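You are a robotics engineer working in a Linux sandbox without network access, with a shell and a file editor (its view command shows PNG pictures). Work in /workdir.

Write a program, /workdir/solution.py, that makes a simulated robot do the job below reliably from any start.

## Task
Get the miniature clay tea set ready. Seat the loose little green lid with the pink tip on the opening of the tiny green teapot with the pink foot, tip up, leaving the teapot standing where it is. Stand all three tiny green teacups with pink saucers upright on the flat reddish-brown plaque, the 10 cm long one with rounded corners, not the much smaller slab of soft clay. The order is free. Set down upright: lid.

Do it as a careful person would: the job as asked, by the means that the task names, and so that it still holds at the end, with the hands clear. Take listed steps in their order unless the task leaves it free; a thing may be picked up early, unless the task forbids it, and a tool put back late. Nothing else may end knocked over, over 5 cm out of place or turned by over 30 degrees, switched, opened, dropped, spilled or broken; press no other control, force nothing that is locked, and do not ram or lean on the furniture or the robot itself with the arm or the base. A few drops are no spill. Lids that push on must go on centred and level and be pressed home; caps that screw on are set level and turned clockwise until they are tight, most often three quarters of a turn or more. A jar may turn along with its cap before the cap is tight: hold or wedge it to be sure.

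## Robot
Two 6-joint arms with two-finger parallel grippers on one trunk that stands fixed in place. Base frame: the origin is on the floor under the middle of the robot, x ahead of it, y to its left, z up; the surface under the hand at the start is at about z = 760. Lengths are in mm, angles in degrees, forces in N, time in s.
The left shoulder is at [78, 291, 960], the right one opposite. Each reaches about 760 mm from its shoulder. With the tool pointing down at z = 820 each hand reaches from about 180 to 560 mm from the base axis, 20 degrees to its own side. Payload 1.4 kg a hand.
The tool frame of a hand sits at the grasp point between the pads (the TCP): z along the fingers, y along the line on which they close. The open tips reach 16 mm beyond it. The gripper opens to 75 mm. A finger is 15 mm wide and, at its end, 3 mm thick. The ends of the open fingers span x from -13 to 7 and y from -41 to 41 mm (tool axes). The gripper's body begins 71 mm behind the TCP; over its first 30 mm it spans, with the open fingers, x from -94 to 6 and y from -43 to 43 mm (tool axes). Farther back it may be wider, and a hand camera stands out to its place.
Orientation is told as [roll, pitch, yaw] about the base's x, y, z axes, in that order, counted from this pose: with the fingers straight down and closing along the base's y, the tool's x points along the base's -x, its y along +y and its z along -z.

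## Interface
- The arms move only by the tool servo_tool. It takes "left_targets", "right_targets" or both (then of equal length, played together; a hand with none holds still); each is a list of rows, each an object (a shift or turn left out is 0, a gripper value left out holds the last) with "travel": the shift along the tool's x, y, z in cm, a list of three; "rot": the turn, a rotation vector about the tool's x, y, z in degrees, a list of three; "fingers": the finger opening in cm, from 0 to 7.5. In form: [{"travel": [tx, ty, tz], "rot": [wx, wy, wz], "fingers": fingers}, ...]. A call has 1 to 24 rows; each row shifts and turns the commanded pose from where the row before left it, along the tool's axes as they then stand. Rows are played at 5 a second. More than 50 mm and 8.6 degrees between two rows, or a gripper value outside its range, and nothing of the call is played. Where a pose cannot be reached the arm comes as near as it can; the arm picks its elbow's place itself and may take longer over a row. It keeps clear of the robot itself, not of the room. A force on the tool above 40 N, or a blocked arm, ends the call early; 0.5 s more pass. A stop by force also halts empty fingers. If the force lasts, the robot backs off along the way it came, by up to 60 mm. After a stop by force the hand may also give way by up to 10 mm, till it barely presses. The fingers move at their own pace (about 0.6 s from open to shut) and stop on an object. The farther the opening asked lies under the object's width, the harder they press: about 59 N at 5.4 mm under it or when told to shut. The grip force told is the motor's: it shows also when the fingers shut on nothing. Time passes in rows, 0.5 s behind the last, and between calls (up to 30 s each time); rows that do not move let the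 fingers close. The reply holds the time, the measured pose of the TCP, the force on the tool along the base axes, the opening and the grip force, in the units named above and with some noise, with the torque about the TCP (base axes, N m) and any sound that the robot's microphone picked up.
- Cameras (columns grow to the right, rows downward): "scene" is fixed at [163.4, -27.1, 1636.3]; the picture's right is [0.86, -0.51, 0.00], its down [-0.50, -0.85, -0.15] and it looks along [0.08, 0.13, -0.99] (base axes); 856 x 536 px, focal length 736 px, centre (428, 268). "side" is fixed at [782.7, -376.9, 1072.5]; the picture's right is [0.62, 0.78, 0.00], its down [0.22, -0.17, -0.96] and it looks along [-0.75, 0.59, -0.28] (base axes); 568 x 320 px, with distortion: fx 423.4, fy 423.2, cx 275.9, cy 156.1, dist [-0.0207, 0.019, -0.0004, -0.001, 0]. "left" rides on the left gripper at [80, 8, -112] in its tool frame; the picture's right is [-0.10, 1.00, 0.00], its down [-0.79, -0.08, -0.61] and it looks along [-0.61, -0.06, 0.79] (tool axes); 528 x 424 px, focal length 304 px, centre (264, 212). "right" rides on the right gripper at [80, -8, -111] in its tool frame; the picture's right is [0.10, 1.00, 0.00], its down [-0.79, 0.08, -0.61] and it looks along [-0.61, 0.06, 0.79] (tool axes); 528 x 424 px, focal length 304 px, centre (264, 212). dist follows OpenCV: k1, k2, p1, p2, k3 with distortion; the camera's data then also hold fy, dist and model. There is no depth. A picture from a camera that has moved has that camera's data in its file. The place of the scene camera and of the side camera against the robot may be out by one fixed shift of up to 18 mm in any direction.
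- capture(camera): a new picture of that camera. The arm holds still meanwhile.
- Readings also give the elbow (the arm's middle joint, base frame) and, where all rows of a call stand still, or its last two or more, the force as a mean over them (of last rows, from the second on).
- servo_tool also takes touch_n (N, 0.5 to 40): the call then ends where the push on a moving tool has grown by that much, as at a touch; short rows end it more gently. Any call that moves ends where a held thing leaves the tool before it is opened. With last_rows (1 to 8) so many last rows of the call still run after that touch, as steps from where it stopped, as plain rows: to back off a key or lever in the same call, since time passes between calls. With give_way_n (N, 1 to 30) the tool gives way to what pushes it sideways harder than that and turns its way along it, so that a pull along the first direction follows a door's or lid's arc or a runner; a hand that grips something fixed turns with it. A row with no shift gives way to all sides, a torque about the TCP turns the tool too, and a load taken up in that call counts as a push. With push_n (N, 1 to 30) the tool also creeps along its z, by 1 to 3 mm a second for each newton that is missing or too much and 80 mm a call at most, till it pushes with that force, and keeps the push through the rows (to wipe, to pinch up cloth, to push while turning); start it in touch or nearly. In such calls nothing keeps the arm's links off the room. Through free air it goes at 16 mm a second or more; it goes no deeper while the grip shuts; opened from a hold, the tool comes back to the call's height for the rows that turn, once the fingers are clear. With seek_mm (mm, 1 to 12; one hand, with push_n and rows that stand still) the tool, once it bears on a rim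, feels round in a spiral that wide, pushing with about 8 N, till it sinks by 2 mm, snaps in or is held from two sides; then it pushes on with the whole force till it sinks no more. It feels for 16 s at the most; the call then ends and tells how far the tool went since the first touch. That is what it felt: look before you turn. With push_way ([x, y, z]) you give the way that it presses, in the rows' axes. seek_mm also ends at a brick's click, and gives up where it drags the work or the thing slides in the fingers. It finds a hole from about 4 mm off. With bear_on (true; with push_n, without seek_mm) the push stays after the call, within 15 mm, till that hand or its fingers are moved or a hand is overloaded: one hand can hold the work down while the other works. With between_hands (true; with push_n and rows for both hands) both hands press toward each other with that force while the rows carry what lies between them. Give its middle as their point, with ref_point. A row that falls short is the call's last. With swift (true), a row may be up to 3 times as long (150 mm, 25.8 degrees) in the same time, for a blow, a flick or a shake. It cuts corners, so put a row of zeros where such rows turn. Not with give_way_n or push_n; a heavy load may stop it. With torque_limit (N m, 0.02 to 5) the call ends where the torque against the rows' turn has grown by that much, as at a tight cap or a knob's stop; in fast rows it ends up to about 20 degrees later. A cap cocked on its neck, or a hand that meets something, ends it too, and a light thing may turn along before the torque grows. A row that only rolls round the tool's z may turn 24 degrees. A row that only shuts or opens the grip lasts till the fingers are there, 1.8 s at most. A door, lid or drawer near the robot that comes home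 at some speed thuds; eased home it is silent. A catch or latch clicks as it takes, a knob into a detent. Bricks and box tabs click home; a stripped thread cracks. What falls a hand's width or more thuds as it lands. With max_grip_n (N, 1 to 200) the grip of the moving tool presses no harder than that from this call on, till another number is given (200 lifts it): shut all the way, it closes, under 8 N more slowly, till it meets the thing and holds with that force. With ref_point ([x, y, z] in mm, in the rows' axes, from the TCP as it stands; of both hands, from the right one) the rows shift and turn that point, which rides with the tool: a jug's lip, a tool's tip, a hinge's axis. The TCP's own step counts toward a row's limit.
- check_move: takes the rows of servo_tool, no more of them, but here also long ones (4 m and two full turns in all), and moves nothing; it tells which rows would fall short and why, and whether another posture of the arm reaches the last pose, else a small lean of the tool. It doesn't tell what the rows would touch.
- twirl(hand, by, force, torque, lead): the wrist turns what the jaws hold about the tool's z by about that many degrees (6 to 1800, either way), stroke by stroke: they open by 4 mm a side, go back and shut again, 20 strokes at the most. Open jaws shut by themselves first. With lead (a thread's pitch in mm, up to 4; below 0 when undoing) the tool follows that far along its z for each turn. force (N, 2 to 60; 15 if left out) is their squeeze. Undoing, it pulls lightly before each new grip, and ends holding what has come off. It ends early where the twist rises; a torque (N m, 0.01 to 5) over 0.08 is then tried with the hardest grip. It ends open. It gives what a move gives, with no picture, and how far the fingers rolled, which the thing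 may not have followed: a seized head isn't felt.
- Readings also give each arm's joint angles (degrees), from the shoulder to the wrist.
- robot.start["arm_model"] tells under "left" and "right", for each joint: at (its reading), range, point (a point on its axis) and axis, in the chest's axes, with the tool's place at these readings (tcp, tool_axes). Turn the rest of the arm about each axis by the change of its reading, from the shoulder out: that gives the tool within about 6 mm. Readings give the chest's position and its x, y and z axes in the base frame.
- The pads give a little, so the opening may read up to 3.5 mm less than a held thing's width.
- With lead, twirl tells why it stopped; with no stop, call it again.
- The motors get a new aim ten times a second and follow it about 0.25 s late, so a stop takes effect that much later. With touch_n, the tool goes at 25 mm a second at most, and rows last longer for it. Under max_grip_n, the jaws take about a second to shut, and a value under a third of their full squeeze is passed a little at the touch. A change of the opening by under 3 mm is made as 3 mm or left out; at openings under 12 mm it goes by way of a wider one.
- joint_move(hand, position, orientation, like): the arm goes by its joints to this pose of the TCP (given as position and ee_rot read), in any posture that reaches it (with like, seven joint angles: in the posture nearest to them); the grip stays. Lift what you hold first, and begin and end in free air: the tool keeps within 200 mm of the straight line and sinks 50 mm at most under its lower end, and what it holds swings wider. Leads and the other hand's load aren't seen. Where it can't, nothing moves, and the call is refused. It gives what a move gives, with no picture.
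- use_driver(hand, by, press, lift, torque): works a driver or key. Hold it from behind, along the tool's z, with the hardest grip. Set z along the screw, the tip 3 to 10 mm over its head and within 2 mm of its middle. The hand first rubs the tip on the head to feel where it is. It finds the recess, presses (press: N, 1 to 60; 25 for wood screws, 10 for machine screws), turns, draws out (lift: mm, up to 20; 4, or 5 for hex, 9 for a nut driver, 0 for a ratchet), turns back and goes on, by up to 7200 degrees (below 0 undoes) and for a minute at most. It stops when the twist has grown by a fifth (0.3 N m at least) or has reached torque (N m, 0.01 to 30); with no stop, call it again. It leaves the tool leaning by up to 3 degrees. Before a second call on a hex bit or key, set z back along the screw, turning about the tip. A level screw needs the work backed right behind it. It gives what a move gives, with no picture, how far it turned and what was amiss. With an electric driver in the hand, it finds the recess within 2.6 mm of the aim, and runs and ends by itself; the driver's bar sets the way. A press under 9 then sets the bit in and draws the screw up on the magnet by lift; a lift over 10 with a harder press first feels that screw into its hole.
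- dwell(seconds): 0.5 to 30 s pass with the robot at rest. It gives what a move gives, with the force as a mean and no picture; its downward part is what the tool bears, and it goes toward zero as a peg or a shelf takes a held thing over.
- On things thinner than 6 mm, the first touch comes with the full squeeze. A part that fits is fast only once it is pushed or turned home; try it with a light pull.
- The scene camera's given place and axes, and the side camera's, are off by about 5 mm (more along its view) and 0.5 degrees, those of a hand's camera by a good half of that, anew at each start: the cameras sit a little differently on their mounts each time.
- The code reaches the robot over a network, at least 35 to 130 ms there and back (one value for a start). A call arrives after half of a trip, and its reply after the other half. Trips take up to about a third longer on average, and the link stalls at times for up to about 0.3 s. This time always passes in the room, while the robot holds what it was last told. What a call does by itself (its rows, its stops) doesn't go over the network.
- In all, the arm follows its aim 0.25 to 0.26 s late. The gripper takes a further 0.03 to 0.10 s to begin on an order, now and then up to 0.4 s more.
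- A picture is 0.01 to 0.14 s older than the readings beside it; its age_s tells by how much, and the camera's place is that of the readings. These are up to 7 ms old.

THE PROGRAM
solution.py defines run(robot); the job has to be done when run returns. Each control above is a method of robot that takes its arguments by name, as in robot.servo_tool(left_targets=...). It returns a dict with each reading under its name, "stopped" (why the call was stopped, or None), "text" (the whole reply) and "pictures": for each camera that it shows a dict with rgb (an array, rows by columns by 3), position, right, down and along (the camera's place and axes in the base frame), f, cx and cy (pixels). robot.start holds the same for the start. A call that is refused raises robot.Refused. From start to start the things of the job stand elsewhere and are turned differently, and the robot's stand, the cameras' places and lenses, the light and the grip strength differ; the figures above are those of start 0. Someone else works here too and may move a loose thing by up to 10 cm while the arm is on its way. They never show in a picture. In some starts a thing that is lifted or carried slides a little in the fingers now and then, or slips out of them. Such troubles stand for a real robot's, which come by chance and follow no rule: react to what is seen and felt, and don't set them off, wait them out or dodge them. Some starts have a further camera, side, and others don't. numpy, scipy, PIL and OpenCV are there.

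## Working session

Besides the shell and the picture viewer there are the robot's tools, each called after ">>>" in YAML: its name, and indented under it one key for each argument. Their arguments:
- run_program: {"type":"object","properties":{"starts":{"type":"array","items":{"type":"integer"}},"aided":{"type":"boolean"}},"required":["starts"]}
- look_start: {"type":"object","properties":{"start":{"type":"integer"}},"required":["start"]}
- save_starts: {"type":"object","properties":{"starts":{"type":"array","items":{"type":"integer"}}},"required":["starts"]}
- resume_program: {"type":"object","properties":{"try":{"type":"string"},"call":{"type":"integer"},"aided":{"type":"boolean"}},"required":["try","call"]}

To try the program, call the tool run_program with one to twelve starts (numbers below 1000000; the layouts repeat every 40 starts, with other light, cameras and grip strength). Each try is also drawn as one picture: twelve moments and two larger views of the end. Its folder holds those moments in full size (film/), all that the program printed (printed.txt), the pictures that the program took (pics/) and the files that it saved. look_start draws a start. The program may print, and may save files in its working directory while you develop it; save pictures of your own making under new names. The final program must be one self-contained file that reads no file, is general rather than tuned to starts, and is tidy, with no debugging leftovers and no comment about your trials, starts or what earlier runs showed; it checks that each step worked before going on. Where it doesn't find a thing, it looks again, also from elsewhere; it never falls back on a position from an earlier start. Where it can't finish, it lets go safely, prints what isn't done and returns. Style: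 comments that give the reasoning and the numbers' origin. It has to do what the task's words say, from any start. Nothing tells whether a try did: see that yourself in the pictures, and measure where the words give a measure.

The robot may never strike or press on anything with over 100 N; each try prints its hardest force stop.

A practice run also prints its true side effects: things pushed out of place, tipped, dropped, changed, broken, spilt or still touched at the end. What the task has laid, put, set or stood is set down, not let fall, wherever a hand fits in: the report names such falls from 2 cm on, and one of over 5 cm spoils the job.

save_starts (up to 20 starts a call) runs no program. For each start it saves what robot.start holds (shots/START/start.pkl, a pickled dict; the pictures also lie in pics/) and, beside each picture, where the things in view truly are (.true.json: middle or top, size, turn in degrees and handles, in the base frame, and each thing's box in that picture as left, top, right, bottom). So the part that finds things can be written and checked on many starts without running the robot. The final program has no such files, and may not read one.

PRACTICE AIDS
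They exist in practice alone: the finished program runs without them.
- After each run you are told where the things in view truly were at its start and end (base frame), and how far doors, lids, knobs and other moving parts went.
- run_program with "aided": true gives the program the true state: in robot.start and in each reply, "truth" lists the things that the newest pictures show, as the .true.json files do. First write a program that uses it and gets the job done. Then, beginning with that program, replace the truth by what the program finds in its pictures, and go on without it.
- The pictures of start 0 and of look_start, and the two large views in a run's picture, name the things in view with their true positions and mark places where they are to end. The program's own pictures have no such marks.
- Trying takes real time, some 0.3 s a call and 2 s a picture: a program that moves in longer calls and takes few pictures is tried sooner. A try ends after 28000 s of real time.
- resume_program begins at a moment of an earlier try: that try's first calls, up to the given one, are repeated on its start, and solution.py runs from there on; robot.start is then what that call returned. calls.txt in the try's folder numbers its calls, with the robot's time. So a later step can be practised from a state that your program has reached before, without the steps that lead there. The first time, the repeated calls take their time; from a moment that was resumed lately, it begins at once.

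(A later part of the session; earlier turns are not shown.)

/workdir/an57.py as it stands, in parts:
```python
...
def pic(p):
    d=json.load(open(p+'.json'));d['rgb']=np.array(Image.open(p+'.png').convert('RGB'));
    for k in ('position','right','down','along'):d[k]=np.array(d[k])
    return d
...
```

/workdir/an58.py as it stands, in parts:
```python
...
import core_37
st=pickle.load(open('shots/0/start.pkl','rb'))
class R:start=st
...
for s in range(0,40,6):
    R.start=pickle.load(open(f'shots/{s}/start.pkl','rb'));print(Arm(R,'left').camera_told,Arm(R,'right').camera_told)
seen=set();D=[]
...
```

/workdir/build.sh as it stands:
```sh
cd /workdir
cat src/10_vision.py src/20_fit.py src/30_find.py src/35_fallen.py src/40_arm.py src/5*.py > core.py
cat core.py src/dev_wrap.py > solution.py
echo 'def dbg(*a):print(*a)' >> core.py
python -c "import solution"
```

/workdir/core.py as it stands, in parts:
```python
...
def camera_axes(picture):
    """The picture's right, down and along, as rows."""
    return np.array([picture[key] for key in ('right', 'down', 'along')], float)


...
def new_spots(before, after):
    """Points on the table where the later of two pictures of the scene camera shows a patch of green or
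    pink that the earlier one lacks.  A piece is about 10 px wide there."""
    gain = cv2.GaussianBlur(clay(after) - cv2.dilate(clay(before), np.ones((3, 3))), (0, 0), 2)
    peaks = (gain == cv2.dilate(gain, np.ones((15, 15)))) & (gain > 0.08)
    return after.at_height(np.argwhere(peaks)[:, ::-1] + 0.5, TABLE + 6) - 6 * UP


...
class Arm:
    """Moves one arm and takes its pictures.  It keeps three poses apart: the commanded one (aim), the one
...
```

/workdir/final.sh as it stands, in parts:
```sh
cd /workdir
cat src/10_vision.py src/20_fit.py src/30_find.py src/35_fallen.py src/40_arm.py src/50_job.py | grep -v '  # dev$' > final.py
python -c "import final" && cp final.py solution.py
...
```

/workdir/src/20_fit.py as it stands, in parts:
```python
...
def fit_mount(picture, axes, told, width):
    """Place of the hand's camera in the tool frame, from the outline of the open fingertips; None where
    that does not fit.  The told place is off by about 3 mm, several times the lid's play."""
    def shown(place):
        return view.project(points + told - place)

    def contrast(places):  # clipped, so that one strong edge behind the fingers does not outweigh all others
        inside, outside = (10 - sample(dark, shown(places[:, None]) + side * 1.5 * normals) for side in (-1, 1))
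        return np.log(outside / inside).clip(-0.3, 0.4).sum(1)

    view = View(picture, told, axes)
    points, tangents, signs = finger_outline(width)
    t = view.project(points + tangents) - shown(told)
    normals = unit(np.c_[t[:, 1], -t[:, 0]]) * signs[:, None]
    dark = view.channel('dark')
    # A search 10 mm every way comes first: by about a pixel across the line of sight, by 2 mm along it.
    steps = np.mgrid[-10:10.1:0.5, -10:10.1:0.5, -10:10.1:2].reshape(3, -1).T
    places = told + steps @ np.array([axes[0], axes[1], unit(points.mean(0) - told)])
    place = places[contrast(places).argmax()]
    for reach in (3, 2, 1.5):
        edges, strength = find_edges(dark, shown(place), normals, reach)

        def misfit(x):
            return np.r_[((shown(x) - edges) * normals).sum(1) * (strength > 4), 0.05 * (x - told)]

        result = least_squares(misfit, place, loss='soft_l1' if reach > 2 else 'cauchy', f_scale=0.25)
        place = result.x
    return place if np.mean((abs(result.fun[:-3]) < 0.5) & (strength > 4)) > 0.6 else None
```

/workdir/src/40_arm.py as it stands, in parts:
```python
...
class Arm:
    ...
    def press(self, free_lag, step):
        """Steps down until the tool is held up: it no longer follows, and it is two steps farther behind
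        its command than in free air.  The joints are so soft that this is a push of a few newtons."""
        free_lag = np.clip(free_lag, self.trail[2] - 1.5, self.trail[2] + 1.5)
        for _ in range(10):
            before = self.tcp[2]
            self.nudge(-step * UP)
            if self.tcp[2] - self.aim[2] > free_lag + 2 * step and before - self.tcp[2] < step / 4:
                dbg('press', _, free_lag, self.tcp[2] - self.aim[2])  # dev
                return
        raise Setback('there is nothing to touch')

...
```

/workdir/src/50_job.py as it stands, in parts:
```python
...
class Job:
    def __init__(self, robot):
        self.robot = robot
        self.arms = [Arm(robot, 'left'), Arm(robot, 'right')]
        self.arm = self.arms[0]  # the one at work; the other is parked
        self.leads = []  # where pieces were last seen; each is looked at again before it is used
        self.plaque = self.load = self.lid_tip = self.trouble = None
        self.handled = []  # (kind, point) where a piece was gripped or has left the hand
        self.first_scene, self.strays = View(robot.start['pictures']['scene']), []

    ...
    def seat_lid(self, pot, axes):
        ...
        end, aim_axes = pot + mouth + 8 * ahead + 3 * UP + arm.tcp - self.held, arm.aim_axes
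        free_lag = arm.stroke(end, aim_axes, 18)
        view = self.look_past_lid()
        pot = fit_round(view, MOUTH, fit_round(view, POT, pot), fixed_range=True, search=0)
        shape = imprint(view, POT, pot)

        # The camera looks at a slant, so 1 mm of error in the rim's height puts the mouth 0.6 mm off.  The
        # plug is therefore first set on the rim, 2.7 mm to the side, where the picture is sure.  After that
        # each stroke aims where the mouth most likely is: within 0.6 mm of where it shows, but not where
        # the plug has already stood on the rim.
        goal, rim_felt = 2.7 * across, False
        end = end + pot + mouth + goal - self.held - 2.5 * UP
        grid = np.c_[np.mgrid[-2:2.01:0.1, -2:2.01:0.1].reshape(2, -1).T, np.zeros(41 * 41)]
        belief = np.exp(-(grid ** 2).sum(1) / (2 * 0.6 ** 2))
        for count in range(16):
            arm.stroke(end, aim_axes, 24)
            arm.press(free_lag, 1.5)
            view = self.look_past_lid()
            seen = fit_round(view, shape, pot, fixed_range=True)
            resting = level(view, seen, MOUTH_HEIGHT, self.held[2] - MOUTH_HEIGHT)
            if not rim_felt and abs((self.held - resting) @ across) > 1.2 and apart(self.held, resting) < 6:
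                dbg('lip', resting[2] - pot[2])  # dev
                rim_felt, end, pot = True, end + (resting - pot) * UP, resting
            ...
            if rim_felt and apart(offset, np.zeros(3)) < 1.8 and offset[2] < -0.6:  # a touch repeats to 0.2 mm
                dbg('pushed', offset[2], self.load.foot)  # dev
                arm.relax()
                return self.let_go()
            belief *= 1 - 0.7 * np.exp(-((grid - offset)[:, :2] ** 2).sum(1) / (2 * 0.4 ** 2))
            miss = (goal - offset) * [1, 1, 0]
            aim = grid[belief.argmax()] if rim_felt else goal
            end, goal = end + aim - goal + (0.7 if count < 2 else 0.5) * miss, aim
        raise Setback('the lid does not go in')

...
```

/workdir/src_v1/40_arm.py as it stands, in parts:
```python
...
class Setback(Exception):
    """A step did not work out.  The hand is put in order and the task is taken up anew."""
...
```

```bash
cd /workdir; sed -i 's/np.mgrid\[-10:10.1:0.5, -10:10.1:0.5, -10:10.1:2\]/np.mgrid[-10:10.1:0.5, -10:10.1:0.5, -14:14.1:2]/; s/# A search 10 mm every way comes first: by about a pixel across the line of sight, by 2 mm along it./# A search over four times that error comes first: by about a pixel across the line of sight, by 2 mm along it./' src/20_fit.py; sh build.sh; cat > an59.py <<'E'
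from an57 import *
import core,inspect,os
src=inspect.getsource(core.fit_mount).replace("return place if np.mean((abs(result.fun[:-3]) < 0.5) & (strength > 4)) > 0.6 else None","return place,np.mean((abs(result.fun[:-3]) < 0.5) & (strength > 4)),result.fun[:-3],shown(place)")
exec(src)
class R:pass
D=[];S=[]
for s in range(40):
    R.start=pickle.load(open(f'shots/{s}/start.pkl','rb'))
    for n in ('left','right'):
        a=Arm(R,n);pl,sh,res,uv=fit_mount(R.start['pictures'][n],a.camera_axes,a.camera_told,75)
        d=pl-a.camera_told;D.append(a.camera_axes@d);S.append(sh)
        if sh<.8:print(s,n,d,sh)
D=np.array(D);print(D.std(0),abs(D).max(0),np.sort(S)[:10])
R.start=pickle.load(open(f'shots/0/start.pkl','rb'))
out=[]
for s,n,k in ((90,'right','005'),(90,'right','009'),(130,'right','005'),(130,'right','009'),(135,'left','000'),(85,'left','021'),(85,'left','024')):
    a=Arm(R,n);f=sorted(glob.glob(f'runs/038_start{s}/pics/{k}_{n}.png'))
    if not f:continue
    p=pic(f[0][:-4]);pl,sh,res,uv=fit_mount(p,a.camera_axes,a.camera_told,75);print(s,n,k,pl,sh,res.round(1))
E
python an59.py
```

```text
[1.79 2.02 3.31] [ 6.37  6.07 10.85] [0.82 0.82 0.85 0.88 0.88 0.9  0.9  0.9  0.9  0.9 ]
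130 right 005 [  78.59   -7.51 -107.09] 0.9 [-0.1  0.  -0.   0.   0.1  0.2  0.2  0.3  0.6  0.4  0.2  0.2  0.1  0.2  0.2  0.   0.2 -0.  -0.3 -0.2 -0.3 -0.1 -0.2 -0.3 -0.3  0.  -0.1 -0.3 -0.6 -1.  -1.2 -0.4 -0.1 -0.1 -0.3 -0.  -0.1 -0.1 -0.1
  0. ]
135 left 000 [  77.11    6.61 -105.8 ] 0.95 [-0.1 -0.1 -0.1 -0.  -0.  -0.1  0.  -0.1  0.7  0.3 -0.2  0.1 -0.3 -0.2  0.1 -0.2  0.  -0.4 -0.2 -0.  -0.1 -0.   0.  -0.1 -0.1 -0.   0.  -0.   0.6  0.3  0.2  0.1  0.1 -0.1 -0.  -0.2 -0.2 -0.1 -0.
  0.1]
85 left 021 [  76.6     7.22 -104.75] 0.9 [-0.1 -0.1 -0.2 -0.2 -0.2 -0.2 -0.2 -0.3  0.2 -0.5 -0.6 -0.  -0.5 -0.4 -0.2 -0.4 -0.2 -0.1 -0.4 -0.2  0.  -0.   0.   0.1  0.1  0.1  0.2  0.2  1.   0.5  0.1  0.4  0.5  0.3  0.2 -0.1 -0.1  0.   0.1
  0.1]
85 left 024 [  76.6     7.21 -104.76] 0.925 [-0.1 -0.1 -0.2 -0.2 -0.3 -0.2 -0.2 -0.3  0.2 -0.5 -0.6 -0.  -0.6 -0.4 -0.2 -0.4 -0.2 -0.1 -0.4 -0.2 -0.  -0.   0.   0.1  0.1  0.1  0.2  0.2  1.   0.5  0.1  0.5  0.5  0.3  0.2 -0.1 -0.1  0.   0.
  0.1]
```

```bash
cd /workdir; grep -h " lip " runs/03[3-8]_*/dbg.txt | awk '{print $NF}' | sort -n | awk '{a[NR]=$1}END{print NR,a[1],a[2],a[3],a[int(NR/2)],a[NR-2],a[NR-1],a[NR]}'; grep  " lip " runs/03[3-8]_*/dbg.txt | grep -v start85 | awk '{print $NF}' | sort -n | tr '\n' ' '; echo; grep " touch " runs/038_*/dbg.txt | grep -v start85| awk '{print $NF}' | sort -n | awk '{a[NR]=$1}END{print NR,a[1],a[2],a[3],a[int(NR/2)],a[NR-2],a[NR-1],a[NR]}'; cat res.py
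```

```text
35 -8.12 -7.72 -7.61 -0.66 0.96 0.97 2.00
-1.39 -1.26 -1.09 -1.07 -0.97 -0.96 -0.91 -0.83 -0.81 -0.79 -0.74 -0.71 -0.66 -0.65 -0.63 -0.47 -0.39 -0.33 -0.28 0.08 0.18 0.32 0.43 0.49 0.60 0.75 0.86 0.96 0.96 0.97 2.00 
79 -4.98 -3.98 -3.89 1.56 5.76 6.03 6.72
"""Outcome of aided runs from the logged truth."""
import pickle,glob,sys,numpy as np
for f in sorted(glob.glob(f'runs/{sys.argv[1]}*/dbg.txt')):
    L=open(f).read().splitlines();n=sum('stroke' in l for l in L);m=len({tuple(l.split()[1:4:2]) for l in L if 'straddle' in l})
    g=lambda k,i:[l.split()[i] for l in L if l.split()[2]==k]
    print(f.split('/')[1],'strokes',n,'straddles',m,'w',*g('shut',3),'pushed',*g('pushed',3),'sits',*g('sits',3),'floor',*g('floor',3),'|',' ; '.join(' '.join(l.split())[:70] for l in L if any(k in l for k in('SETBACK','sound','tilt')))[:500])
```

```bash
cd /workdir; python - <<'E'
p='src/50_job.py';s=open(p).read()
s=s.replace("""        self.handled = []  # (kind""","""        self.doubt = 0.6  # by how much the teapot's mouth may lie off from where it shows
        self.handled = []  # (kind""")
s=s.replace("""        # each stroke aims where the mouth most likely is: within 0.6 mm of where it shows, but not where
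        # the plug has already stood on the rim.""","""        # each stroke aims where the mouth most likely is: near where it shows, but not where the plug has
        # already stood on the rim.""")
s=s.replace("(2 * 0.6 ** 2))\n","(2 * self.doubt ** 2))\n")
s=s.replace("""        raise Setback('the lid does not go in')""","""        self.doubt += 0.4  # the next time, feel farther out
        raise Setback('the lid does not go in')""")
open(p,'w').write(s)
p='src/40_arm.py';s=open(p).read()
s=s.replace("""        for _ in range(10):
            before = self.tcp[2]""","""        for _ in range(12):
            before = self.tcp[2]""")
open(p,'w').write(s)
E
sh build.sh; grep -n doubt src/50_job.py; awk 'length>120{print FILENAME": "FNR": "length}' src/[1-5]*.py
```

```text
48:        self.doubt = 0.6  # by how much the teapot's mouth may lie off from where it shows
523:        belief = np.exp(-(grid ** 2).sum(1) / (2 * self.doubt ** 2))
544:        self.doubt += 0.4  # the next time, feel farther out
```

>>> run_program:
  starts: [85,161,162,163,164,165,166,167,168,169,171,172]
  aided: true

```text
start 85: the program ran to its end; ended at 1569 s after 1082 calls; force stops 0; side effects: none; picture: runs/039_start85/film.png
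truly, at the start (base frame, mm): clay teapot lid middle [292.0, 144.0, 766.0], turned -147.0 degrees; clay teapot middle [461.0, 197.0, 771.0], turned 175.0 degrees; clay teacup with pressed-on saucer middle [451.0, -130.0, 770.0], turned -77.0 degrees; clay base plaque top [330.0, 50.0, 766.0], turned -90.0 degrees; clay teacup with pressed-on saucer middle [465.0, -86.0, 769.0], turned -128.0 degrees; clay teacup with pressed-on saucer middle [442.0, -44.0, 769.0], turned -7.0 degrees; clay base plaque middle [330.0, 50.0, 763.0], turned -90.0 degrees; orange clay figurine middle [462.0, 67.0, 779.0], turned -90.0 degrees; clay ox middle [489.0, 73.0, 787.0], turned -90.0 degrees; clay watermelon half middle [533.0, 74.0, 800.0], turned -90.0 degrees; clay watermelon half middle [530.0, 64.0, 800.0], turned -90.0 degrees; clay watermelon middle [534.0, 52.0, 804.0], turned -90.0 degrees; clay strawberry middle [548.0, 71.0, 801.0], turned -90.0 degrees; clay fruit cart middle [546.0, 61.0, 780.0], turned -90.0 degrees; clay orange middle [559.0, 72.0, 803.0], turned -90.0 degrees; blue clay figurine middle [585.0, 234.0, 782.0], turned -90.0 degrees
truly, at the end (base frame, mm): clay teapot lid middle [462.0, 197.0, 786.0], turned -95.0 degrees; clay teapot middle [461.0, 197.0, 771.0], turned 175.0 degrees; clay teacup with pressed-on saucer middle [333.0, 72.0, 772.0], turned -55.0 degrees; clay base plaque top [330.0, 50.0, 766.0], turned -90.0 degrees; clay teacup with pressed-on saucer middle [329.0, 22.0, 771.0], turned -135.0 degrees; clay teacup with pressed-on saucer middle [358.0, 53.0, 771.0], turned 23.0 degrees; clay plum middle [459.0, -360.0, 773.0], turned -40.0 degrees; clay lemon middle [459.0, -326.0, 773.0], turned -90.0 degrees; clay flatbread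 middle [459.0, -290.0, 769.0], turned -90.0 degrees; clay plate middle [457.0, -252.0, 769.0], turned -90.0 degrees; clay cooking pot middle [499.0, -336.0, 774.0], turned -90.0 degrees; clay pail middle [501.0, -372.0, 777.0], turned -90.0 degrees; clay water pitcher middle [503.0, -302.0, 776.0], turned -90.0 degrees; clay plate middle [457.0, -218.0, 769.0], turned -90.0 degrees; banding wheel plate middle [290.0, -580.0, 814.0], turned to -0.0 degrees (shut 0.0, open 360.0); clay griddle middle [497.0, -260.0, 770.0], turned -110.0 degrees
truly, parts that move: banding wheel plate turns from 0 (shut) to 360 (open) degrees: -0 at the start, -0 to -0 on the way, -0 at the end; clay house door turns from 0 (shut) to 100 (open) degrees: 38 at the start, 38 to 38 on the way, 38 at the end
Not done: not all three cups stand on the plaque (no cup is where it seemed to be).
404 pictures; the hand is held up too early; the arm fell short; no cup is where it seemed to be; no cup is where it seemed to be; no cup is where it seemed to be; no cup is where it seemed to be; no cup is where it seemed to be; no cup is where it seemed to be; no cup is where it seemed to be; no cup is where it seemed to be; no cup is where it seemed to be; no cup is where it seemed to be; no cup is where it seemed to be; no cup is where it seemed to be; no cup is where it seemed to be; no cup is where it seemed to be; no cup is where it seemed to be; no cup is where it seemed to be; no cup is where it seemed to be; no cup is where it seemed to be; no cup is where it seemed to be

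start 161: the program ran to its end; ended at 259 s after 194 calls; force stops 0; side effects: none; picture: runs/039_start161/film.png
truly, at the start (base frame, mm): clay teapot lid middle [402.0, 162.0, 766.0], turned -135.0 degrees; clay teapot middle [483.0, 263.0, 771.0], turned 35.0 degrees; clay teacup with pressed-on saucer middle [488.0, -129.0, 770.0], turned -64.0 degrees; clay base plaque top [330.0, 50.0, 766.0], turned -90.0 degrees; clay teacup with pressed-on saucer middle [465.0, -86.0, 769.0], turned -128.0 degrees; clay teacup with pressed-on saucer middle [443.0, -46.0, 769.0], turned -55.0 degrees; clay base plaque middle [330.0, 50.0, 763.0], turned -90.0 degrees; small wooden tray middle [465.0, -85.0, 764.0], turned -90.0 degrees; orange clay figurine middle [462.0, 67.0, 779.0], turned -90.0 degrees; clay plate middle [457.0, -218.0, 769.0], turned -90.0 degrees; clay ox middle [489.0, 74.0, 787.0], turned -90.0 degrees; clay cooking stove middle [493.0, -212.0, 774.0], turned -82.0 degrees; clay plate middle [457.0, -252.0, 769.0], turned -90.0 degrees; clay watermelon middle [534.0, 53.0, 804.0], turned -90.0 degrees; clay watermelon half middle [530.0, 64.0, 800.0], turned -90.0 degrees; clay watermelon half middle [533.0, 74.0, 800.0], turned -90.0 degrees
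truly, at the end (base frame, mm): clay teapot lid middle [482.0, 262.0, 786.0], turned -135.0 degrees; clay teapot middle [483.0, 263.0, 771.0], turned 35.0 degrees; clay teacup with pressed-on saucer middle [344.0, 55.0, 772.0], turned -107.0 degrees; clay base plaque top [330.0, 50.0, 766.0], turned -90.0 degrees; clay teacup with pressed-on saucer middle [323.0, 78.0, 771.0], turned -118.0 degrees; clay teacup with pressed-on saucer middle [330.0, 31.0, 771.0], turned 29.0 degrees; clay plum middle [459.0, -360.0, 773.0], turned -40.0 degrees; clay lemon middle [459.0, -326.0, 773.0], turned -90.0 degrees; clay flatbread middle [459.0, -290.0, 769.0], turned -90.0 degrees; clay plate middle [457.0, -252.0, 769.0], turned -90.0 degrees; clay cooking pot middle [499.0, -336.0, 774.0], turned -90.0 degrees; clay pail middle [501.0, -372.0, 777.0], turned -90.0 degrees; clay water pitcher middle [503.0, -302.0, 776.0], turned -90.0 degrees; banding wheel plate middle [290.0, -580.0, 814.0], turned to -0.0 degrees (shut 0.0, open 360.0); clay plate middle [457.0, -218.0, 769.0], turned -90.0 degrees; clay griddle middle [497.0, -260.0, 770.0], turned -110.0 degrees
truly, parts that move: banding wheel plate turns from 0 (shut) to 360 (open) degrees: -0 at the start, -0 to -0 on the way, -0 at the end; clay house door turns from 0 (shut) to 100 (open) degrees: 38 at the start, 38 to 38 on the way, 38 at the end
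Done: the lid is seated and the cups are on the plaque.
45 pictures;

start 162: the program ran to its end; ended at 265 s after 196 calls; force stops 0; side effects: none; picture: runs/039_start162/film.png
truly, at the start (base frame, mm): clay teapot lid middle [265.0, 170.0, 766.0], turned 169.0 degrees; clay teapot middle [465.0, 160.0, 771.0], turned 34.0 degrees; clay teacup with pressed-on saucer middle [463.0, -128.0, 770.0], turned 124.0 degrees; clay base plaque top [330.0, 50.0, 766.0], turned -90.0 degrees; clay teacup with pressed-on saucer middle [465.0, -86.0, 769.0], turned -128.0 degrees; clay teacup with pressed-on saucer middle [485.0, -52.0, 769.0], turned 160.0 degrees; clay plate middle [457.0, -218.0, 769.0], turned -90.0 degrees; clay plate middle [457.0, -252.0, 769.0], turned -90.0 degrees; clay cooking stove middle [493.0, -212.0, 774.0], turned -82.0 degrees; small wooden tray middle [465.0, -85.0, 764.0], turned -90.0 degrees; clay base plaque middle [330.0, 50.0, 763.0], turned -90.0 degrees; clay flatbread middle [459.0, -290.0, 769.0], turned -90.0 degrees; clay griddle middle [497.0, -260.0, 770.0], turned -110.0 degrees; clay lemon middle [459.0, -326.0, 773.0], turned -90.0 degrees; clay water pitcher middle [503.0, -302.0, 776.0], turned -90.0 degrees; orange clay figurine middle [462.0, 67.0, 779.0], turned -90.0 degrees
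truly, at the end (base frame, mm): clay teapot lid middle [463.0, 159.0, 786.0], turned -136.0 degrees; clay teapot middle [465.0, 161.0, 771.0], turned 34.0 degrees; clay teacup with pressed-on saucer middle [328.0, 25.0, 772.0], turned 75.0 degrees; clay base plaque top [330.0, 50.0, 766.0], turned -90.0 degrees; clay teacup with pressed-on saucer middle [344.0, 52.0, 771.0], turned -103.0 degrees; clay teacup with pressed-on saucer middle [328.0, 80.0, 771.0], turned -155.0 degrees; clay plum middle [459.0, -360.0, 773.0], turned -40.0 degrees; clay lemon middle [459.0, -326.0, 773.0], turned -90.0 degrees; clay flatbread middle [459.0, -290.0, 769.0], turned -90.0 degrees; clay cooking pot middle [499.0, -336.0, 774.0], turned -90.0 degrees; clay plate middle [457.0, -252.0, 769.0], turned -90.0 degrees; clay water pitcher middle [503.0, -302.0, 776.0], turned -90.0 degrees; banding wheel plate middle [290.0, -580.0, 814.0], turned to -0.0 degrees (shut 0.0, open 360.0); clay plate middle [457.0, -218.0, 769.0], turned -90.0 degrees; clay griddle middle [497.0, -260.0, 770.0], turned -110.0 degrees; display board middle [515.0, -290.0, 764.0], turned -90.0 degrees
truly, parts that move: banding wheel plate turns from 0 (shut) to 360 (open) degrees: -0 at the start, -0 to -0 on the way, -0 at the end; clay house door turns from 0 (shut) to 100 (open) degrees: 38 at the start, 38 to 38 on the way, 38 at the end
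Done: the lid is seated and the cups are on the plaque.
46 pictures;

start 163: the program ran to its end; ended at 274 s after 193 calls; force stops 0; side effects: none; picture: runs/039_start163/film.png
truly, at the start (base frame, mm): clay teapot lid middle [344.0, 304.0, 766.0], turned -150.0 degrees; clay teapot middle [488.0, 203.0, 771.0], turned 126.0 degrees; clay teacup with pressed-on saucer middle [454.0, -123.0, 770.0], turned 120.0 degrees; clay base plaque top [330.0, 50.0, 766.0], turned -90.0 degrees; clay teacup with pressed-on saucer middle [465.0, -86.0, 769.0], turned -128.0 degrees; clay teacup with pressed-on saucer middle [462.0, -54.0, 769.0], turned -78.0 degrees; small wooden tray middle [465.0, -85.0, 764.0], turned -90.0 degrees; clay base plaque middle [330.0, 50.0, 763.0], turned -90.0 degrees; orange clay figurine middle [462.0, 67.0, 779.0], turned -90.0 degrees; clay plate middle [457.0, -218.0, 769.0], turned -90.0 degrees; clay ox middle [489.0, 73.0, 787.0], turned -90.0 degrees; clay cooking stove middle [493.0, -212.0, 774.0], turned -82.0 degrees; clay plate middle [457.0, -252.0, 769.0], turned -90.0 degrees; clay watermelon half middle [533.0, 74.0, 800.0], turned -90.0 degrees; clay watermelon half middle [530.0, 64.0, 800.0], turned -90.0 degrees; clay watermelon middle [534.0, 52.0, 804.0], turned -90.0 degrees
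truly, at the end (base frame, mm): clay teapot lid middle [488.0, 201.0, 786.0], turned -97.0 degrees; clay teapot middle [487.0, 203.0, 771.0], turned 126.0 degrees; clay teacup with pressed-on saucer middle [339.0, 51.0, 772.0], turned 65.0 degrees; clay base plaque top [330.0, 50.0, 766.0], turned -90.0 degrees; clay teacup with pressed-on saucer middle [321.0, 76.0, 771.0], turned -118.0 degrees; clay teacup with pressed-on saucer middle [321.0, 27.0, 771.0], turned -104.0 degrees; clay plum middle [459.0, -360.0, 773.0], turned -40.0 degrees; clay lemon middle [459.0, -326.0, 773.0], turned -90.0 degrees; clay flatbread middle [459.0, -290.0, 769.0], turned -90.0 degrees; clay pail middle [501.0, -372.0, 777.0], turned -90.0 degrees; clay cooking pot middle [499.0, -336.0, 774.0], turned -90.0 degrees; clay plate middle [457.0, -252.0, 769.0], turned -90.0 degrees; clay water pitcher middle [503.0, -302.0, 776.0], turned -90.0 degrees; banding wheel plate middle [290.0, -580.0, 814.0], turned to -0.0 degrees (shut 0.0, open 360.0); clay plate middle [457.0, -218.0, 769.0], turned -90.0 degrees; clay griddle middle [497.0, -260.0, 770.0], turned -110.0 degrees
truly, parts that move: banding wheel plate turns from 0 (shut) to 360 (open) degrees: -0 at the start, -0 to -0 on the way, -0 at the end; clay house door turns from 0 (shut) to 100 (open) degrees: 38 at the start, 38 to 38 on the way, 38 at the end
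Done: the lid is seated and the cups are on the plaque.
45 pictures;

start 164: the program ran to its end; ended at 316 s after 224 calls; force stops 0; side effects: none; picture: runs/039_start164/film.png
truly, at the start (base frame, mm): clay teapot lid middle [406.0, 313.0, 766.0], turned -165.0 degrees; clay teapot middle [563.0, 165.0, 771.0], turned -169.0 degrees; clay teacup with pressed-on saucer middle [503.0, -121.0, 770.0], turned -80.0 degrees; clay base plaque top [380.0, 50.0, 766.0], turned -90.0 degrees; clay teacup with pressed-on saucer middle [515.0, -86.0, 769.0], turned -128.0 degrees; clay teacup with pressed-on saucer middle [495.0, -45.0, 769.0], turned 51.0 degrees; clay base plaque middle [380.0, 50.0, 763.0], turned -90.0 degrees; orange clay figurine middle [512.0, 67.0, 779.0], turned -90.0 degrees; clay ox middle [539.0, 74.0, 787.0], turned -90.0 degrees; blue clay figurine middle [635.0, 235.0, 782.0], turned -90.0 degrees; clay watermelon half middle [583.0, 74.0, 800.0], turned -90.0 degrees; clay doll middle [644.0, 217.0, 784.0], turned -90.0 degrees; clay watermelon half middle [580.0, 64.0, 800.0], turned -90.0 degrees; clay strawberry middle [598.0, 72.0, 801.0], turned -90.0 degrees; clay watermelon middle [584.0, 53.0, 804.0], turned -90.0 degrees; clay fruit cart middle [596.0, 61.0, 780.0], turned -90.0 degrees
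truly, at the end (base frame, mm): clay teapot lid middle [563.0, 165.0, 786.0], turned -28.0 degrees; clay teapot middle [562.0, 164.0, 771.0], turned -169.0 degrees; clay teacup with pressed-on saucer middle [373.0, 78.0, 772.0], turned -85.0 degrees; clay base plaque top [380.0, 50.0, 766.0], turned -90.0 degrees; clay teacup with pressed-on saucer middle [375.0, 23.0, 771.0], turned -126.0 degrees; clay teacup with pressed-on saucer middle [396.0, 53.0, 771.0], turned 66.0 degrees; clay plum middle [509.0, -360.0, 773.0], turned -40.0 degrees; clay lemon middle [509.0, -326.0, 773.0], turned -90.0 degrees; banding wheel plate middle [340.0, -580.0, 814.0], turned to -0.0 degrees (shut 0.0, open 360.0); clay flatbread middle [509.0, -290.0, 769.0], turned -90.0 degrees; clay plate middle [507.0, -252.0, 769.0], turned -90.0 degrees; clay cooking pot middle [549.0, -336.0, 774.0], turned -90.0 degrees; clay pail middle [551.0, -372.0, 777.0], turned -90.0 degrees; clay plate middle [507.0, -218.0, 769.0], turned -90.0 degrees; clay water pitcher middle [553.0, -302.0, 776.0], turned -90.0 degrees; banding wheel middle [340.0, -580.0, 778.0], turned -90.0 degrees
truly, parts that move: banding wheel plate turns from 0 (shut) to 360 (open) degrees: -0 at the start, -0 to -0 on the way, -0 at the end; clay house door turns from 0 (shut) to 100 (open) degrees: 38 at the start, 38 to 38 on the way, 38 at the end
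Done: the lid is seated and the cups are on the plaque.
50 pictures; the cup is no longer there

start 165: the program ran to its end; ended at 278 s after 200 calls; force stops 0; side effects: none; picture: runs/039_start165/film.png
truly, at the start (base frame, mm): clay teapot lid middle [292.0, 144.0, 766.0], turned -147.0 degrees; clay teapot middle [461.0, 197.0, 771.0], turned 175.0 degrees; clay teacup with pressed-on saucer middle [451.0, -129.0, 770.0], turned -77.0 degrees; clay base plaque top [330.0, 50.0, 766.0], turned -90.0 degrees; clay teacup with pressed-on saucer middle [465.0, -86.0, 769.0], turned -128.0 degrees; clay teacup with pressed-on saucer middle [442.0, -44.0, 769.0], turned -7.0 degrees; clay base plaque middle [330.0, 50.0, 763.0], turned -90.0 degrees; small wooden tray middle [465.0, -85.0, 764.0], turned -90.0 degrees; orange clay figurine middle [462.0, 67.0, 779.0], turned -90.0 degrees; clay ox middle [489.0, 74.0, 787.0], turned -90.0 degrees; clay plate middle [457.0, -218.0, 769.0], turned -90.0 degrees; clay plate middle [457.0, -252.0, 769.0], turned -90.0 degrees; clay watermelon half middle [533.0, 74.0, 800.0], turned -90.0 degrees; clay cooking stove middle [493.0, -212.0, 774.0], turned -82.0 degrees; clay watermelon half middle [530.0, 64.0, 800.0], turned -90.0 degrees; clay watermelon middle [534.0, 53.0, 804.0], turned -90.0 degrees
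truly, at the end (base frame, mm): clay teapot lid middle [463.0, 197.0, 786.0], turned -57.0 degrees; clay teapot middle [461.0, 197.0, 771.0], turned 175.0 degrees; clay teacup with pressed-on saucer middle [333.0, 50.0, 772.0], turned -100.0 degrees; clay base plaque top [330.0, 50.0, 766.0], turned -90.0 degrees; clay teacup with pressed-on saucer middle [333.0, 23.0, 771.0], turned -120.0 degrees; clay teacup with pressed-on saucer middle [339.0, 80.0, 771.0], turned 26.0 degrees; clay plum middle [459.0, -360.0, 773.0], turned -40.0 degrees; clay lemon middle [459.0, -326.0, 773.0], turned -90.0 degrees; clay flatbread middle [459.0, -290.0, 769.0], turned -90.0 degrees; clay plate middle [457.0, -252.0, 769.0], turned -90.0 degrees; clay cooking pot middle [499.0, -336.0, 774.0], turned -90.0 degrees; clay pail middle [501.0, -372.0, 777.0], turned -90.0 degrees; clay water pitcher middle [503.0, -302.0, 776.0], turned -90.0 degrees; clay plate middle [457.0, -218.0, 769.0], turned -90.0 degrees; banding wheel plate middle [290.0, -580.0, 814.0], turned to -0.0 degrees (shut 0.0, open 360.0); clay griddle middle [497.0, -260.0, 770.0], turned -110.0 degrees
truly, parts that move: banding wheel plate turns from 0 (shut) to 360 (open) degrees: -0 at the start, -0 to -0 on the way, -0 at the end; clay house door turns from 0 (shut) to 100 (open) degrees: 38 at the start, 38 to 38 on the way, 38 at the end
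Done: the lid is seated and the cups are on the plaque.
49 pictures;

start 166: the program ran to its end; ended at 283 s after 200 calls; force stops 0; side effects: none; picture: runs/039_start166/film.png
truly, at the start (base frame, mm): clay teapot lid middle [382.0, 157.0, 766.0], turned 104.0 degrees; clay teapot middle [516.0, 135.0, 771.0], turned 9.0 degrees; clay teacup with pressed-on saucer middle [465.0, -122.0, 770.0], turned -172.0 degrees; clay base plaque top [330.0, 50.0, 766.0], turned -90.0 degrees; clay teacup with pressed-on saucer middle [465.0, -86.0, 769.0], turned -128.0 degrees; clay teacup with pressed-on saucer middle [455.0, -41.0, 769.0], turned 146.0 degrees; orange clay figurine middle [462.0, 67.0, 779.0], turned -90.0 degrees; clay base plaque middle [330.0, 50.0, 763.0], turned -90.0 degrees; clay ox middle [489.0, 73.0, 787.0], turned -90.0 degrees; clay watermelon half middle [533.0, 74.0, 800.0], turned -90.0 degrees; clay watermelon half middle [530.0, 64.0, 800.0], turned -90.0 degrees; clay watermelon middle [534.0, 52.0, 804.0], turned -90.0 degrees; clay strawberry middle [548.0, 71.0, 801.0], turned -90.0 degrees; clay fruit cart middle [546.0, 61.0, 780.0], turned -90.0 degrees; clay orange middle [559.0, 72.0, 803.0], turned -90.0 degrees; clay apple middle [555.0, 63.0, 802.0], turned -90.0 degrees
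truly, at the end (base frame, mm): clay teapot lid middle [514.0, 135.0, 786.0], turned -143.0 degrees; clay teapot middle [516.0, 135.0, 771.0], turned 9.0 degrees; clay teacup with pressed-on saucer middle [340.0, 53.0, 772.0], turned -158.0 degrees; clay base plaque top [330.0, 50.0, 766.0], turned -90.0 degrees; clay teacup with pressed-on saucer middle [323.0, 25.0, 771.0], turned -119.0 degrees; clay teacup with pressed-on saucer middle [326.0, 83.0, 771.0], turned -103.0 degrees; clay lemon middle [459.0, -326.0, 773.0], turned -90.0 degrees; clay cooking pot middle [499.0, -336.0, 774.0], turned -90.0 degrees; clay plate middle [457.0, -252.0, 769.0], turned -90.0 degrees; clay water pitcher middle [503.0, -302.0, 776.0], turned -90.0 degrees; banding wheel plate middle [290.0, -580.0, 814.0], turned to -0.0 degrees (shut 0.0, open 360.0); clay plate middle [457.0, -218.0, 769.0], turned -90.0 degrees; clay griddle middle [497.0, -260.0, 770.0], turned -110.0 degrees; display board middle [515.0, -290.0, 764.0], turned -90.0 degrees; clay charpai cot middle [557.0, -356.0, 778.0], turned -98.0 degrees; clay cooking stove middle [493.0, -212.0, 774.0], turned -82.0 degrees
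truly, parts that move: banding wheel plate turns from 0 (shut) to 360 (open) degrees: -0 at the start, -0 to -0 on the way, -0 at the end; clay house door turns from 0 (shut) to 100 (open) degrees: 38 at the start, 38 to 38 on the way, 38 at the end
Done: the lid is seated and the cups are on the plaque.
46 pictures;

start 167: the program ran to its end; ended at 268 s after 196 calls; force stops 0; side effects: none; picture: runs/039_start167/film.png
truly, at the start (base frame, mm): clay teapot lid middle [303.0, 242.0, 766.0], turned -40.0 degrees; clay teapot middle [482.0, 303.0, 771.0], turned 118.0 degrees; clay teacup with pressed-on saucer middle [462.0, -68.0, 770.0], turned -70.0 degrees; clay base plaque top [330.0, 100.0, 766.0], turned -90.0 degrees; clay teacup with pressed-on saucer middle [465.0, -36.0, 769.0], turned -128.0 degrees; clay teacup with pressed-on saucer middle [462.0, -4.0, 769.0], turned -78.0 degrees; clay base plaque middle [330.0, 100.0, 763.0], turned -90.0 degrees; orange clay figurine middle [462.0, 117.0, 779.0], turned -90.0 degrees; clay ox middle [490.0, 123.0, 787.0], turned -90.0 degrees; small wooden tray middle [465.0, -35.0, 764.0], turned -90.0 degrees; clay watermelon half middle [533.0, 124.0, 800.0], turned -90.0 degrees; clay watermelon half middle [530.0, 114.0, 800.0], turned -90.0 degrees; clay watermelon middle [534.0, 102.0, 804.0], turned -90.0 degrees; clay strawberry middle [548.0, 121.0, 801.0], turned -90.0 degrees; blue clay figurine middle [585.0, 284.0, 782.0], turned -90.0 degrees; clay fruit cart middle [546.0, 111.0, 780.0], turned -90.0 degrees
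truly, at the end (base frame, mm): clay teapot lid middle [484.0, 301.0, 786.0], turned -18.0 degrees; clay teapot middle [482.0, 303.0, 771.0], turned 118.0 degrees; clay teacup with pressed-on saucer middle [342.0, 102.0, 772.0], turned 30.0 degrees; clay base plaque top [330.0, 100.0, 766.0], turned -90.0 degrees; clay teacup with pressed-on saucer middle [322.0, 76.0, 771.0], turned -120.0 degrees; clay teacup with pressed-on saucer middle [323.0, 130.0, 771.0], turned -104.0 degrees; banding wheel plate middle [290.0, -530.0, 814.0], turned to -0.0 degrees (shut 0.0, open 360.0); clay lemon middle [459.0, -276.0, 773.0], turned -90.0 degrees; clay pail middle [501.0, -322.0, 777.0], turned -90.0 degrees; banding wheel middle [290.0, -530.0, 778.0], turned -90.0 degrees; clay flatbread middle [459.0, -240.0, 769.0], turned -90.0 degrees; clay cooking pot middle [499.0, -286.0, 774.0], turned -90.0 degrees; clay water pitcher middle [503.0, -252.0, 776.0], turned -90.0 degrees; clay plate middle [457.0, -202.0, 769.0], turned -90.0 degrees; clay charpai cot middle [557.0, -306.0, 778.0], turned -98.0 degrees; display board middle [515.0, -240.0, 764.0], turned -90.0 degrees
truly, parts that move: banding wheel plate turns from 0 (shut) to 360 (open) degrees: -0 at the start, -0 to -0 on the way, -0 at the end; clay house door turns from 0 (shut) to 100 (open) degrees: 38 at the start, 38 to 38 on the way, 38 at the end
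Done: the lid is seated and the cups are on the plaque.
45 pictures;

start 168: the program ran to its end; ended at 331 s after 235 calls; force stops 0; side effects: none; picture: runs/039_start168/film.png
truly, at the start (base frame, mm): clay teapot lid middle [289.0, 317.0, 766.0], turned -19.0 degrees; clay teapot middle [386.0, 246.0, 771.0], turned 2.0 degrees; clay teacup with pressed-on saucer middle [399.0, -79.0, 770.0], turned -145.0 degrees; clay base plaque top [280.0, 100.0, 766.0], turned -90.0 degrees; clay teacup with pressed-on saucer middle [415.0, -36.0, 769.0], turned -128.0 degrees; clay teacup with pressed-on saucer middle [438.0, 3.0, 769.0], turned 171.0 degrees; orange clay figurine middle [412.0, 117.0, 779.0], turned -90.0 degrees; clay ox middle [440.0, 123.0, 787.0], turned -90.0 degrees; clay watermelon half middle [483.0, 124.0, 800.0], turned -90.0 degrees; clay watermelon half middle [480.0, 114.0, 800.0], turned -90.0 degrees; clay strawberry middle [498.0, 121.0, 801.0], turned -90.0 degrees; clay watermelon middle [484.0, 102.0, 804.0], turned -90.0 degrees; clay base plaque middle [280.0, 100.0, 763.0], turned -90.0 degrees; clay orange middle [509.0, 122.0, 803.0], turned -90.0 degrees; clay fruit cart middle [496.0, 111.0, 780.0], turned -90.0 degrees; blue clay figurine middle [535.0, 284.0, 782.0], turned -90.0 degrees
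truly, at the end (base frame, mm): clay teapot lid middle [384.0, 247.0, 786.0], turned -57.0 degrees; clay teapot middle [386.0, 246.0, 771.0], turned 2.0 degrees; clay teacup with pressed-on saucer middle [292.0, 93.0, 772.0], turned -110.0 degrees; clay base plaque top [280.0, 100.0, 766.0], turned -90.0 degrees; clay teacup with pressed-on saucer middle [273.0, 70.0, 771.0], turned -152.0 degrees; clay teacup with pressed-on saucer middle [269.0, 123.0, 771.0], turned -131.0 degrees; clay plum middle [409.0, -310.0, 773.0], turned -40.0 degrees; clay lemon middle [409.0, -276.0, 773.0], turned -90.0 degrees; clay cooking pot middle [449.0, -286.0, 774.0], turned -90.0 degrees; clay flatbread middle [409.0, -240.0, 769.0], turned -90.0 degrees; banding wheel plate middle [240.0, -530.0, 814.0], turned to -0.0 degrees (shut 0.0, open 360.0); clay water pitcher middle [453.0, -252.0, 776.0], turned -90.0 degrees; clay charpai cot middle [507.0, -306.0, 778.0], turned -98.0 degrees; clay plate middle [407.0, -202.0, 769.0], turned -90.0 degrees; display board middle [465.0, -240.0, 764.0], turned -90.0 degrees; clay griddle middle [447.0, -210.0, 770.0], turned -110.0 degrees
truly, parts that move: banding wheel plate turns from 0 (shut) to 360 (open) degrees: -0 at the start, -0 to -0 on the way, -0 at the end; clay house door turns from 0 (shut) to 100 (open) degrees: 38 at the start, 38 to 38 on the way, 38 at the end
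Done: the lid is seated and the cups are on the plaque.
52 pictures; the place is out of reach

start 169: the program ran to its end; ended at 303 s after 211 calls; force stops 0; side effects: none; picture: runs/039_start169/film.png
truly, at the start (base frame, mm): clay teapot lid middle [289.0, 124.0, 766.0], turned -97.0 degrees; clay teapot middle [469.0, 253.0, 771.0], turned -148.0 degrees; clay teacup with pressed-on saucer middle [431.0, -121.0, 770.0], turned 41.0 degrees; clay base plaque top [280.0, 50.0, 766.0], turned -90.0 degrees; clay teacup with pressed-on saucer middle [415.0, -86.0, 769.0], turned -128.0 degrees; clay teacup with pressed-on saucer middle [408.0, -41.0, 769.0], turned -161.0 degrees; orange clay figurine middle [412.0, 67.0, 779.0], turned -90.0 degrees; clay ox middle [439.0, 73.0, 787.0], turned -90.0 degrees; clay watermelon half middle [483.0, 74.0, 800.0], turned -90.0 degrees; clay watermelon half middle [480.0, 64.0, 800.0], turned -90.0 degrees; clay watermelon middle [484.0, 52.0, 804.0], turned -90.0 degrees; clay strawberry middle [498.0, 71.0, 801.0], turned -90.0 degrees; clay base plaque middle [280.0, 50.0, 763.0], turned -90.0 degrees; small wooden tray middle [415.0, -85.0, 764.0], turned -90.0 degrees; clay orange middle [509.0, 72.0, 803.0], turned -90.0 degrees; clay fruit cart middle [496.0, 61.0, 780.0], turned -90.0 degrees
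truly, at the end (base frame, mm): clay teapot lid middle [471.0, 254.0, 786.0], turned -81.0 degrees; clay teapot middle [469.0, 253.0, 771.0], turned -148.0 degrees; clay teacup with pressed-on saucer middle [292.0, 54.0, 772.0], turned 40.0 degrees; clay base plaque top [280.0, 50.0, 766.0], turned -90.0 degrees; clay teacup with pressed-on saucer middle [274.0, 80.0, 771.0], turned -112.0 degrees; clay teacup with pressed-on saucer middle [271.0, 26.0, 771.0], turned -158.0 degrees; clay plum middle [409.0, -360.0, 773.0], turned -40.0 degrees; clay lemon middle [409.0, -326.0, 773.0], turned -90.0 degrees; clay flatbread middle [409.0, -290.0, 769.0], turned -90.0 degrees; clay pail middle [451.0, -372.0, 777.0], turned -90.0 degrees; clay cooking pot middle [449.0, -336.0, 774.0], turned -90.0 degrees; clay water pitcher middle [453.0, -302.0, 776.0], turned -90.0 degrees; clay plate middle [407.0, -252.0, 769.0], turned -90.0 degrees; clay griddle middle [447.0, -260.0, 770.0], turned -110.0 degrees; display board middle [465.0, -290.0, 764.0], turned -90.0 degrees; clay plate middle [407.0, -218.0, 769.0], turned -90.0 degrees
truly, parts that move: clay house door turns from 0 (shut) to 100 (open) degrees: 38 at the start, 38 to 38 on the way, 38 at the end
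Done: the lid is seated and the cups are on the plaque.
49 pictures;

start 171: the program ran to its end; ended at 258 s after 195 calls; force stops 0; side effects: none; picture: runs/039_start171/film.png
truly, at the start (base frame, mm): clay teapot lid middle [394.0, 175.0, 766.0], turned -39.0 degrees; clay teapot middle [492.0, 180.0, 771.0], turned -55.0 degrees; clay teacup with pressed-on saucer middle [504.0, -172.0, 770.0], turned 107.0 degrees; clay base plaque top [380.0, 0.0, 766.0], turned -90.0 degrees; clay teacup with pressed-on saucer middle [515.0, -136.0, 769.0], turned -128.0 degrees; clay teacup with pressed-on saucer middle [508.0, -96.0, 769.0], turned 92.0 degrees; clay base plaque middle [380.0, 0.0, 763.0], turned -90.0 degrees; small wooden tray middle [515.0, -135.0, 764.0], turned -90.0 degrees; orange clay figurine middle [512.0, 17.0, 779.0], turned -90.0 degrees; white work tile middle [575.0, 460.0, 763.0], turned -90.0 degrees; pea of soft clay middle [579.0, 534.0, 772.0]; pea of soft clay middle [592.0, 386.0, 772.0]; clay ox middle [539.0, 23.0, 787.0], turned -90.0 degrees; clay plate middle [507.0, -268.0, 769.0], turned -90.0 degrees; clay plate middle [507.0, -302.0, 769.0], turned -90.0 degrees; soft clay ball middle [624.0, 411.0, 779.0]
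truly, at the end (base frame, mm): clay teapot lid middle [490.0, 182.0, 786.0], turned 6.0 degrees; clay teapot middle [492.0, 180.0, 771.0], turned -55.0 degrees; clay teacup with pressed-on saucer middle [375.0, -26.0, 772.0], turned 67.0 degrees; clay base plaque top [380.0, 0.0, 766.0], turned -90.0 degrees; clay teacup with pressed-on saucer middle [371.0, 26.0, 771.0], turned -113.0 degrees; clay teacup with pressed-on saucer middle [394.0, 4.0, 771.0], turned 63.0 degrees; clay lemon middle [509.0, -376.0, 773.0], turned -90.0 degrees; clay flatbread middle [509.0, -340.0, 769.0], turned -90.0 degrees; clay plum middle [509.0, -410.0, 773.0], turned -40.0 degrees; clay plate middle [507.0, -302.0, 769.0], turned -90.0 degrees; clay plate middle [507.0, -268.0, 769.0], turned -90.0 degrees; clay cooking pot middle [549.0, -386.0, 774.0], turned -90.0 degrees; clay water pitcher middle [553.0, -352.0, 776.0], turned -90.0 degrees; clay griddle middle [547.0, -310.0, 770.0], turned -110.0 degrees; clay pail middle [551.0, -422.0, 777.0], turned -90.0 degrees; clay cooking stove middle [543.0, -262.0, 774.0], turned -82.0 degrees
truly, parts that move: clay house door turns from 0 (shut) to 100 (open) degrees: 38 at the start, 38 to 38 on the way, 38 at the end
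Done: the lid is seated and the cups are on the plaque.
45 pictures;

start 172: the program ran to its end; ended at 352 s after 250 calls; force stops 0; side effects: none; picture: runs/039_start172/film.png
truly, at the start (base frame, mm): clay teapot lid middle [457.0, 272.0, 766.0], turned 125.0 degrees; clay teapot middle [525.0, 245.0, 771.0], turned 176.0 degrees; clay teacup with pressed-on saucer middle [539.0, -71.0, 770.0], turned -29.0 degrees; clay base plaque top [380.0, 100.0, 766.0], turned -90.0 degrees; clay teacup with pressed-on saucer middle [515.0, -36.0, 769.0], turned -128.0 degrees; clay teacup with pressed-on saucer middle [540.0, 5.0, 769.0], turned 54.0 degrees; clay base plaque middle [380.0, 100.0, 763.0], turned -90.0 degrees; orange clay figurine middle [512.0, 117.0, 779.0], turned -90.0 degrees; small wooden tray middle [515.0, -35.0, 764.0], turned -90.0 degrees; clay plate middle [507.0, -168.0, 769.0], turned -90.0 degrees; clay ox middle [539.0, 124.0, 787.0], turned -90.0 degrees; clay plate middle [507.0, -202.0, 769.0], turned -90.0 degrees; clay cooking stove middle [543.0, -162.0, 774.0], turned -82.0 degrees; clay watermelon half middle [583.0, 124.0, 800.0], turned -90.0 degrees; clay flatbread middle [509.0, -240.0, 769.0], turned -90.0 degrees; clay watermelon half middle [580.0, 114.0, 800.0], turned -90.0 degrees
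truly, at the end (base frame, mm): clay teapot lid middle [527.0, 245.0, 786.0], turned 176.0 degrees; clay teapot middle [525.0, 245.0, 771.0], turned 176.0 degrees; clay teacup with pressed-on saucer middle [397.0, 100.0, 772.0], turned 12.0 degrees; clay base plaque top [383.0, 98.0, 766.0], turned -90.0 degrees; clay teacup with pressed-on saucer middle [380.0, 127.0, 771.0], turned -114.0 degrees; clay teacup with pressed-on saucer middle [380.0, 68.0, 771.0], turned 32.0 degrees; banding wheel plate middle [340.0, -530.0, 814.0], turned to -0.0 degrees (shut 0.0, open 360.0); banding wheel middle [340.0, -530.0, 778.0], turned -90.0 degrees; clay plum middle [509.0, -310.0, 773.0], turned -40.0 degrees; clay lemon middle [509.0, -276.0, 773.0], turned -90.0 degrees; clay flatbread middle [509.0, -240.0, 769.0], turned -90.0 degrees; clay pail middle [551.0, -322.0, 777.0], turned -90.0 degrees; clay cooking pot middle [549.0, -286.0, 774.0], turned -90.0 degrees; clay plate middle [507.0, -202.0, 769.0], turned -90.0 degrees; clay water pitcher middle [553.0, -252.0, 776.0], turned -90.0 degrees; clay plate middle [507.0, -168.0, 769.0], turned -90.0 degrees
truly, parts that move: banding wheel plate turns from 0 (shut) to 360 (open) degrees: -0 at the start, -0 to -0 on the way, -0 at the end; clay house door turns from 0 (shut) to 100 (open) degrees: 38 at the start, 38 to 38 on the way, 38 at the end
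Done: the lid is seated and the cups are on the plaque.
55 pictures; the fingers do not get into place
```

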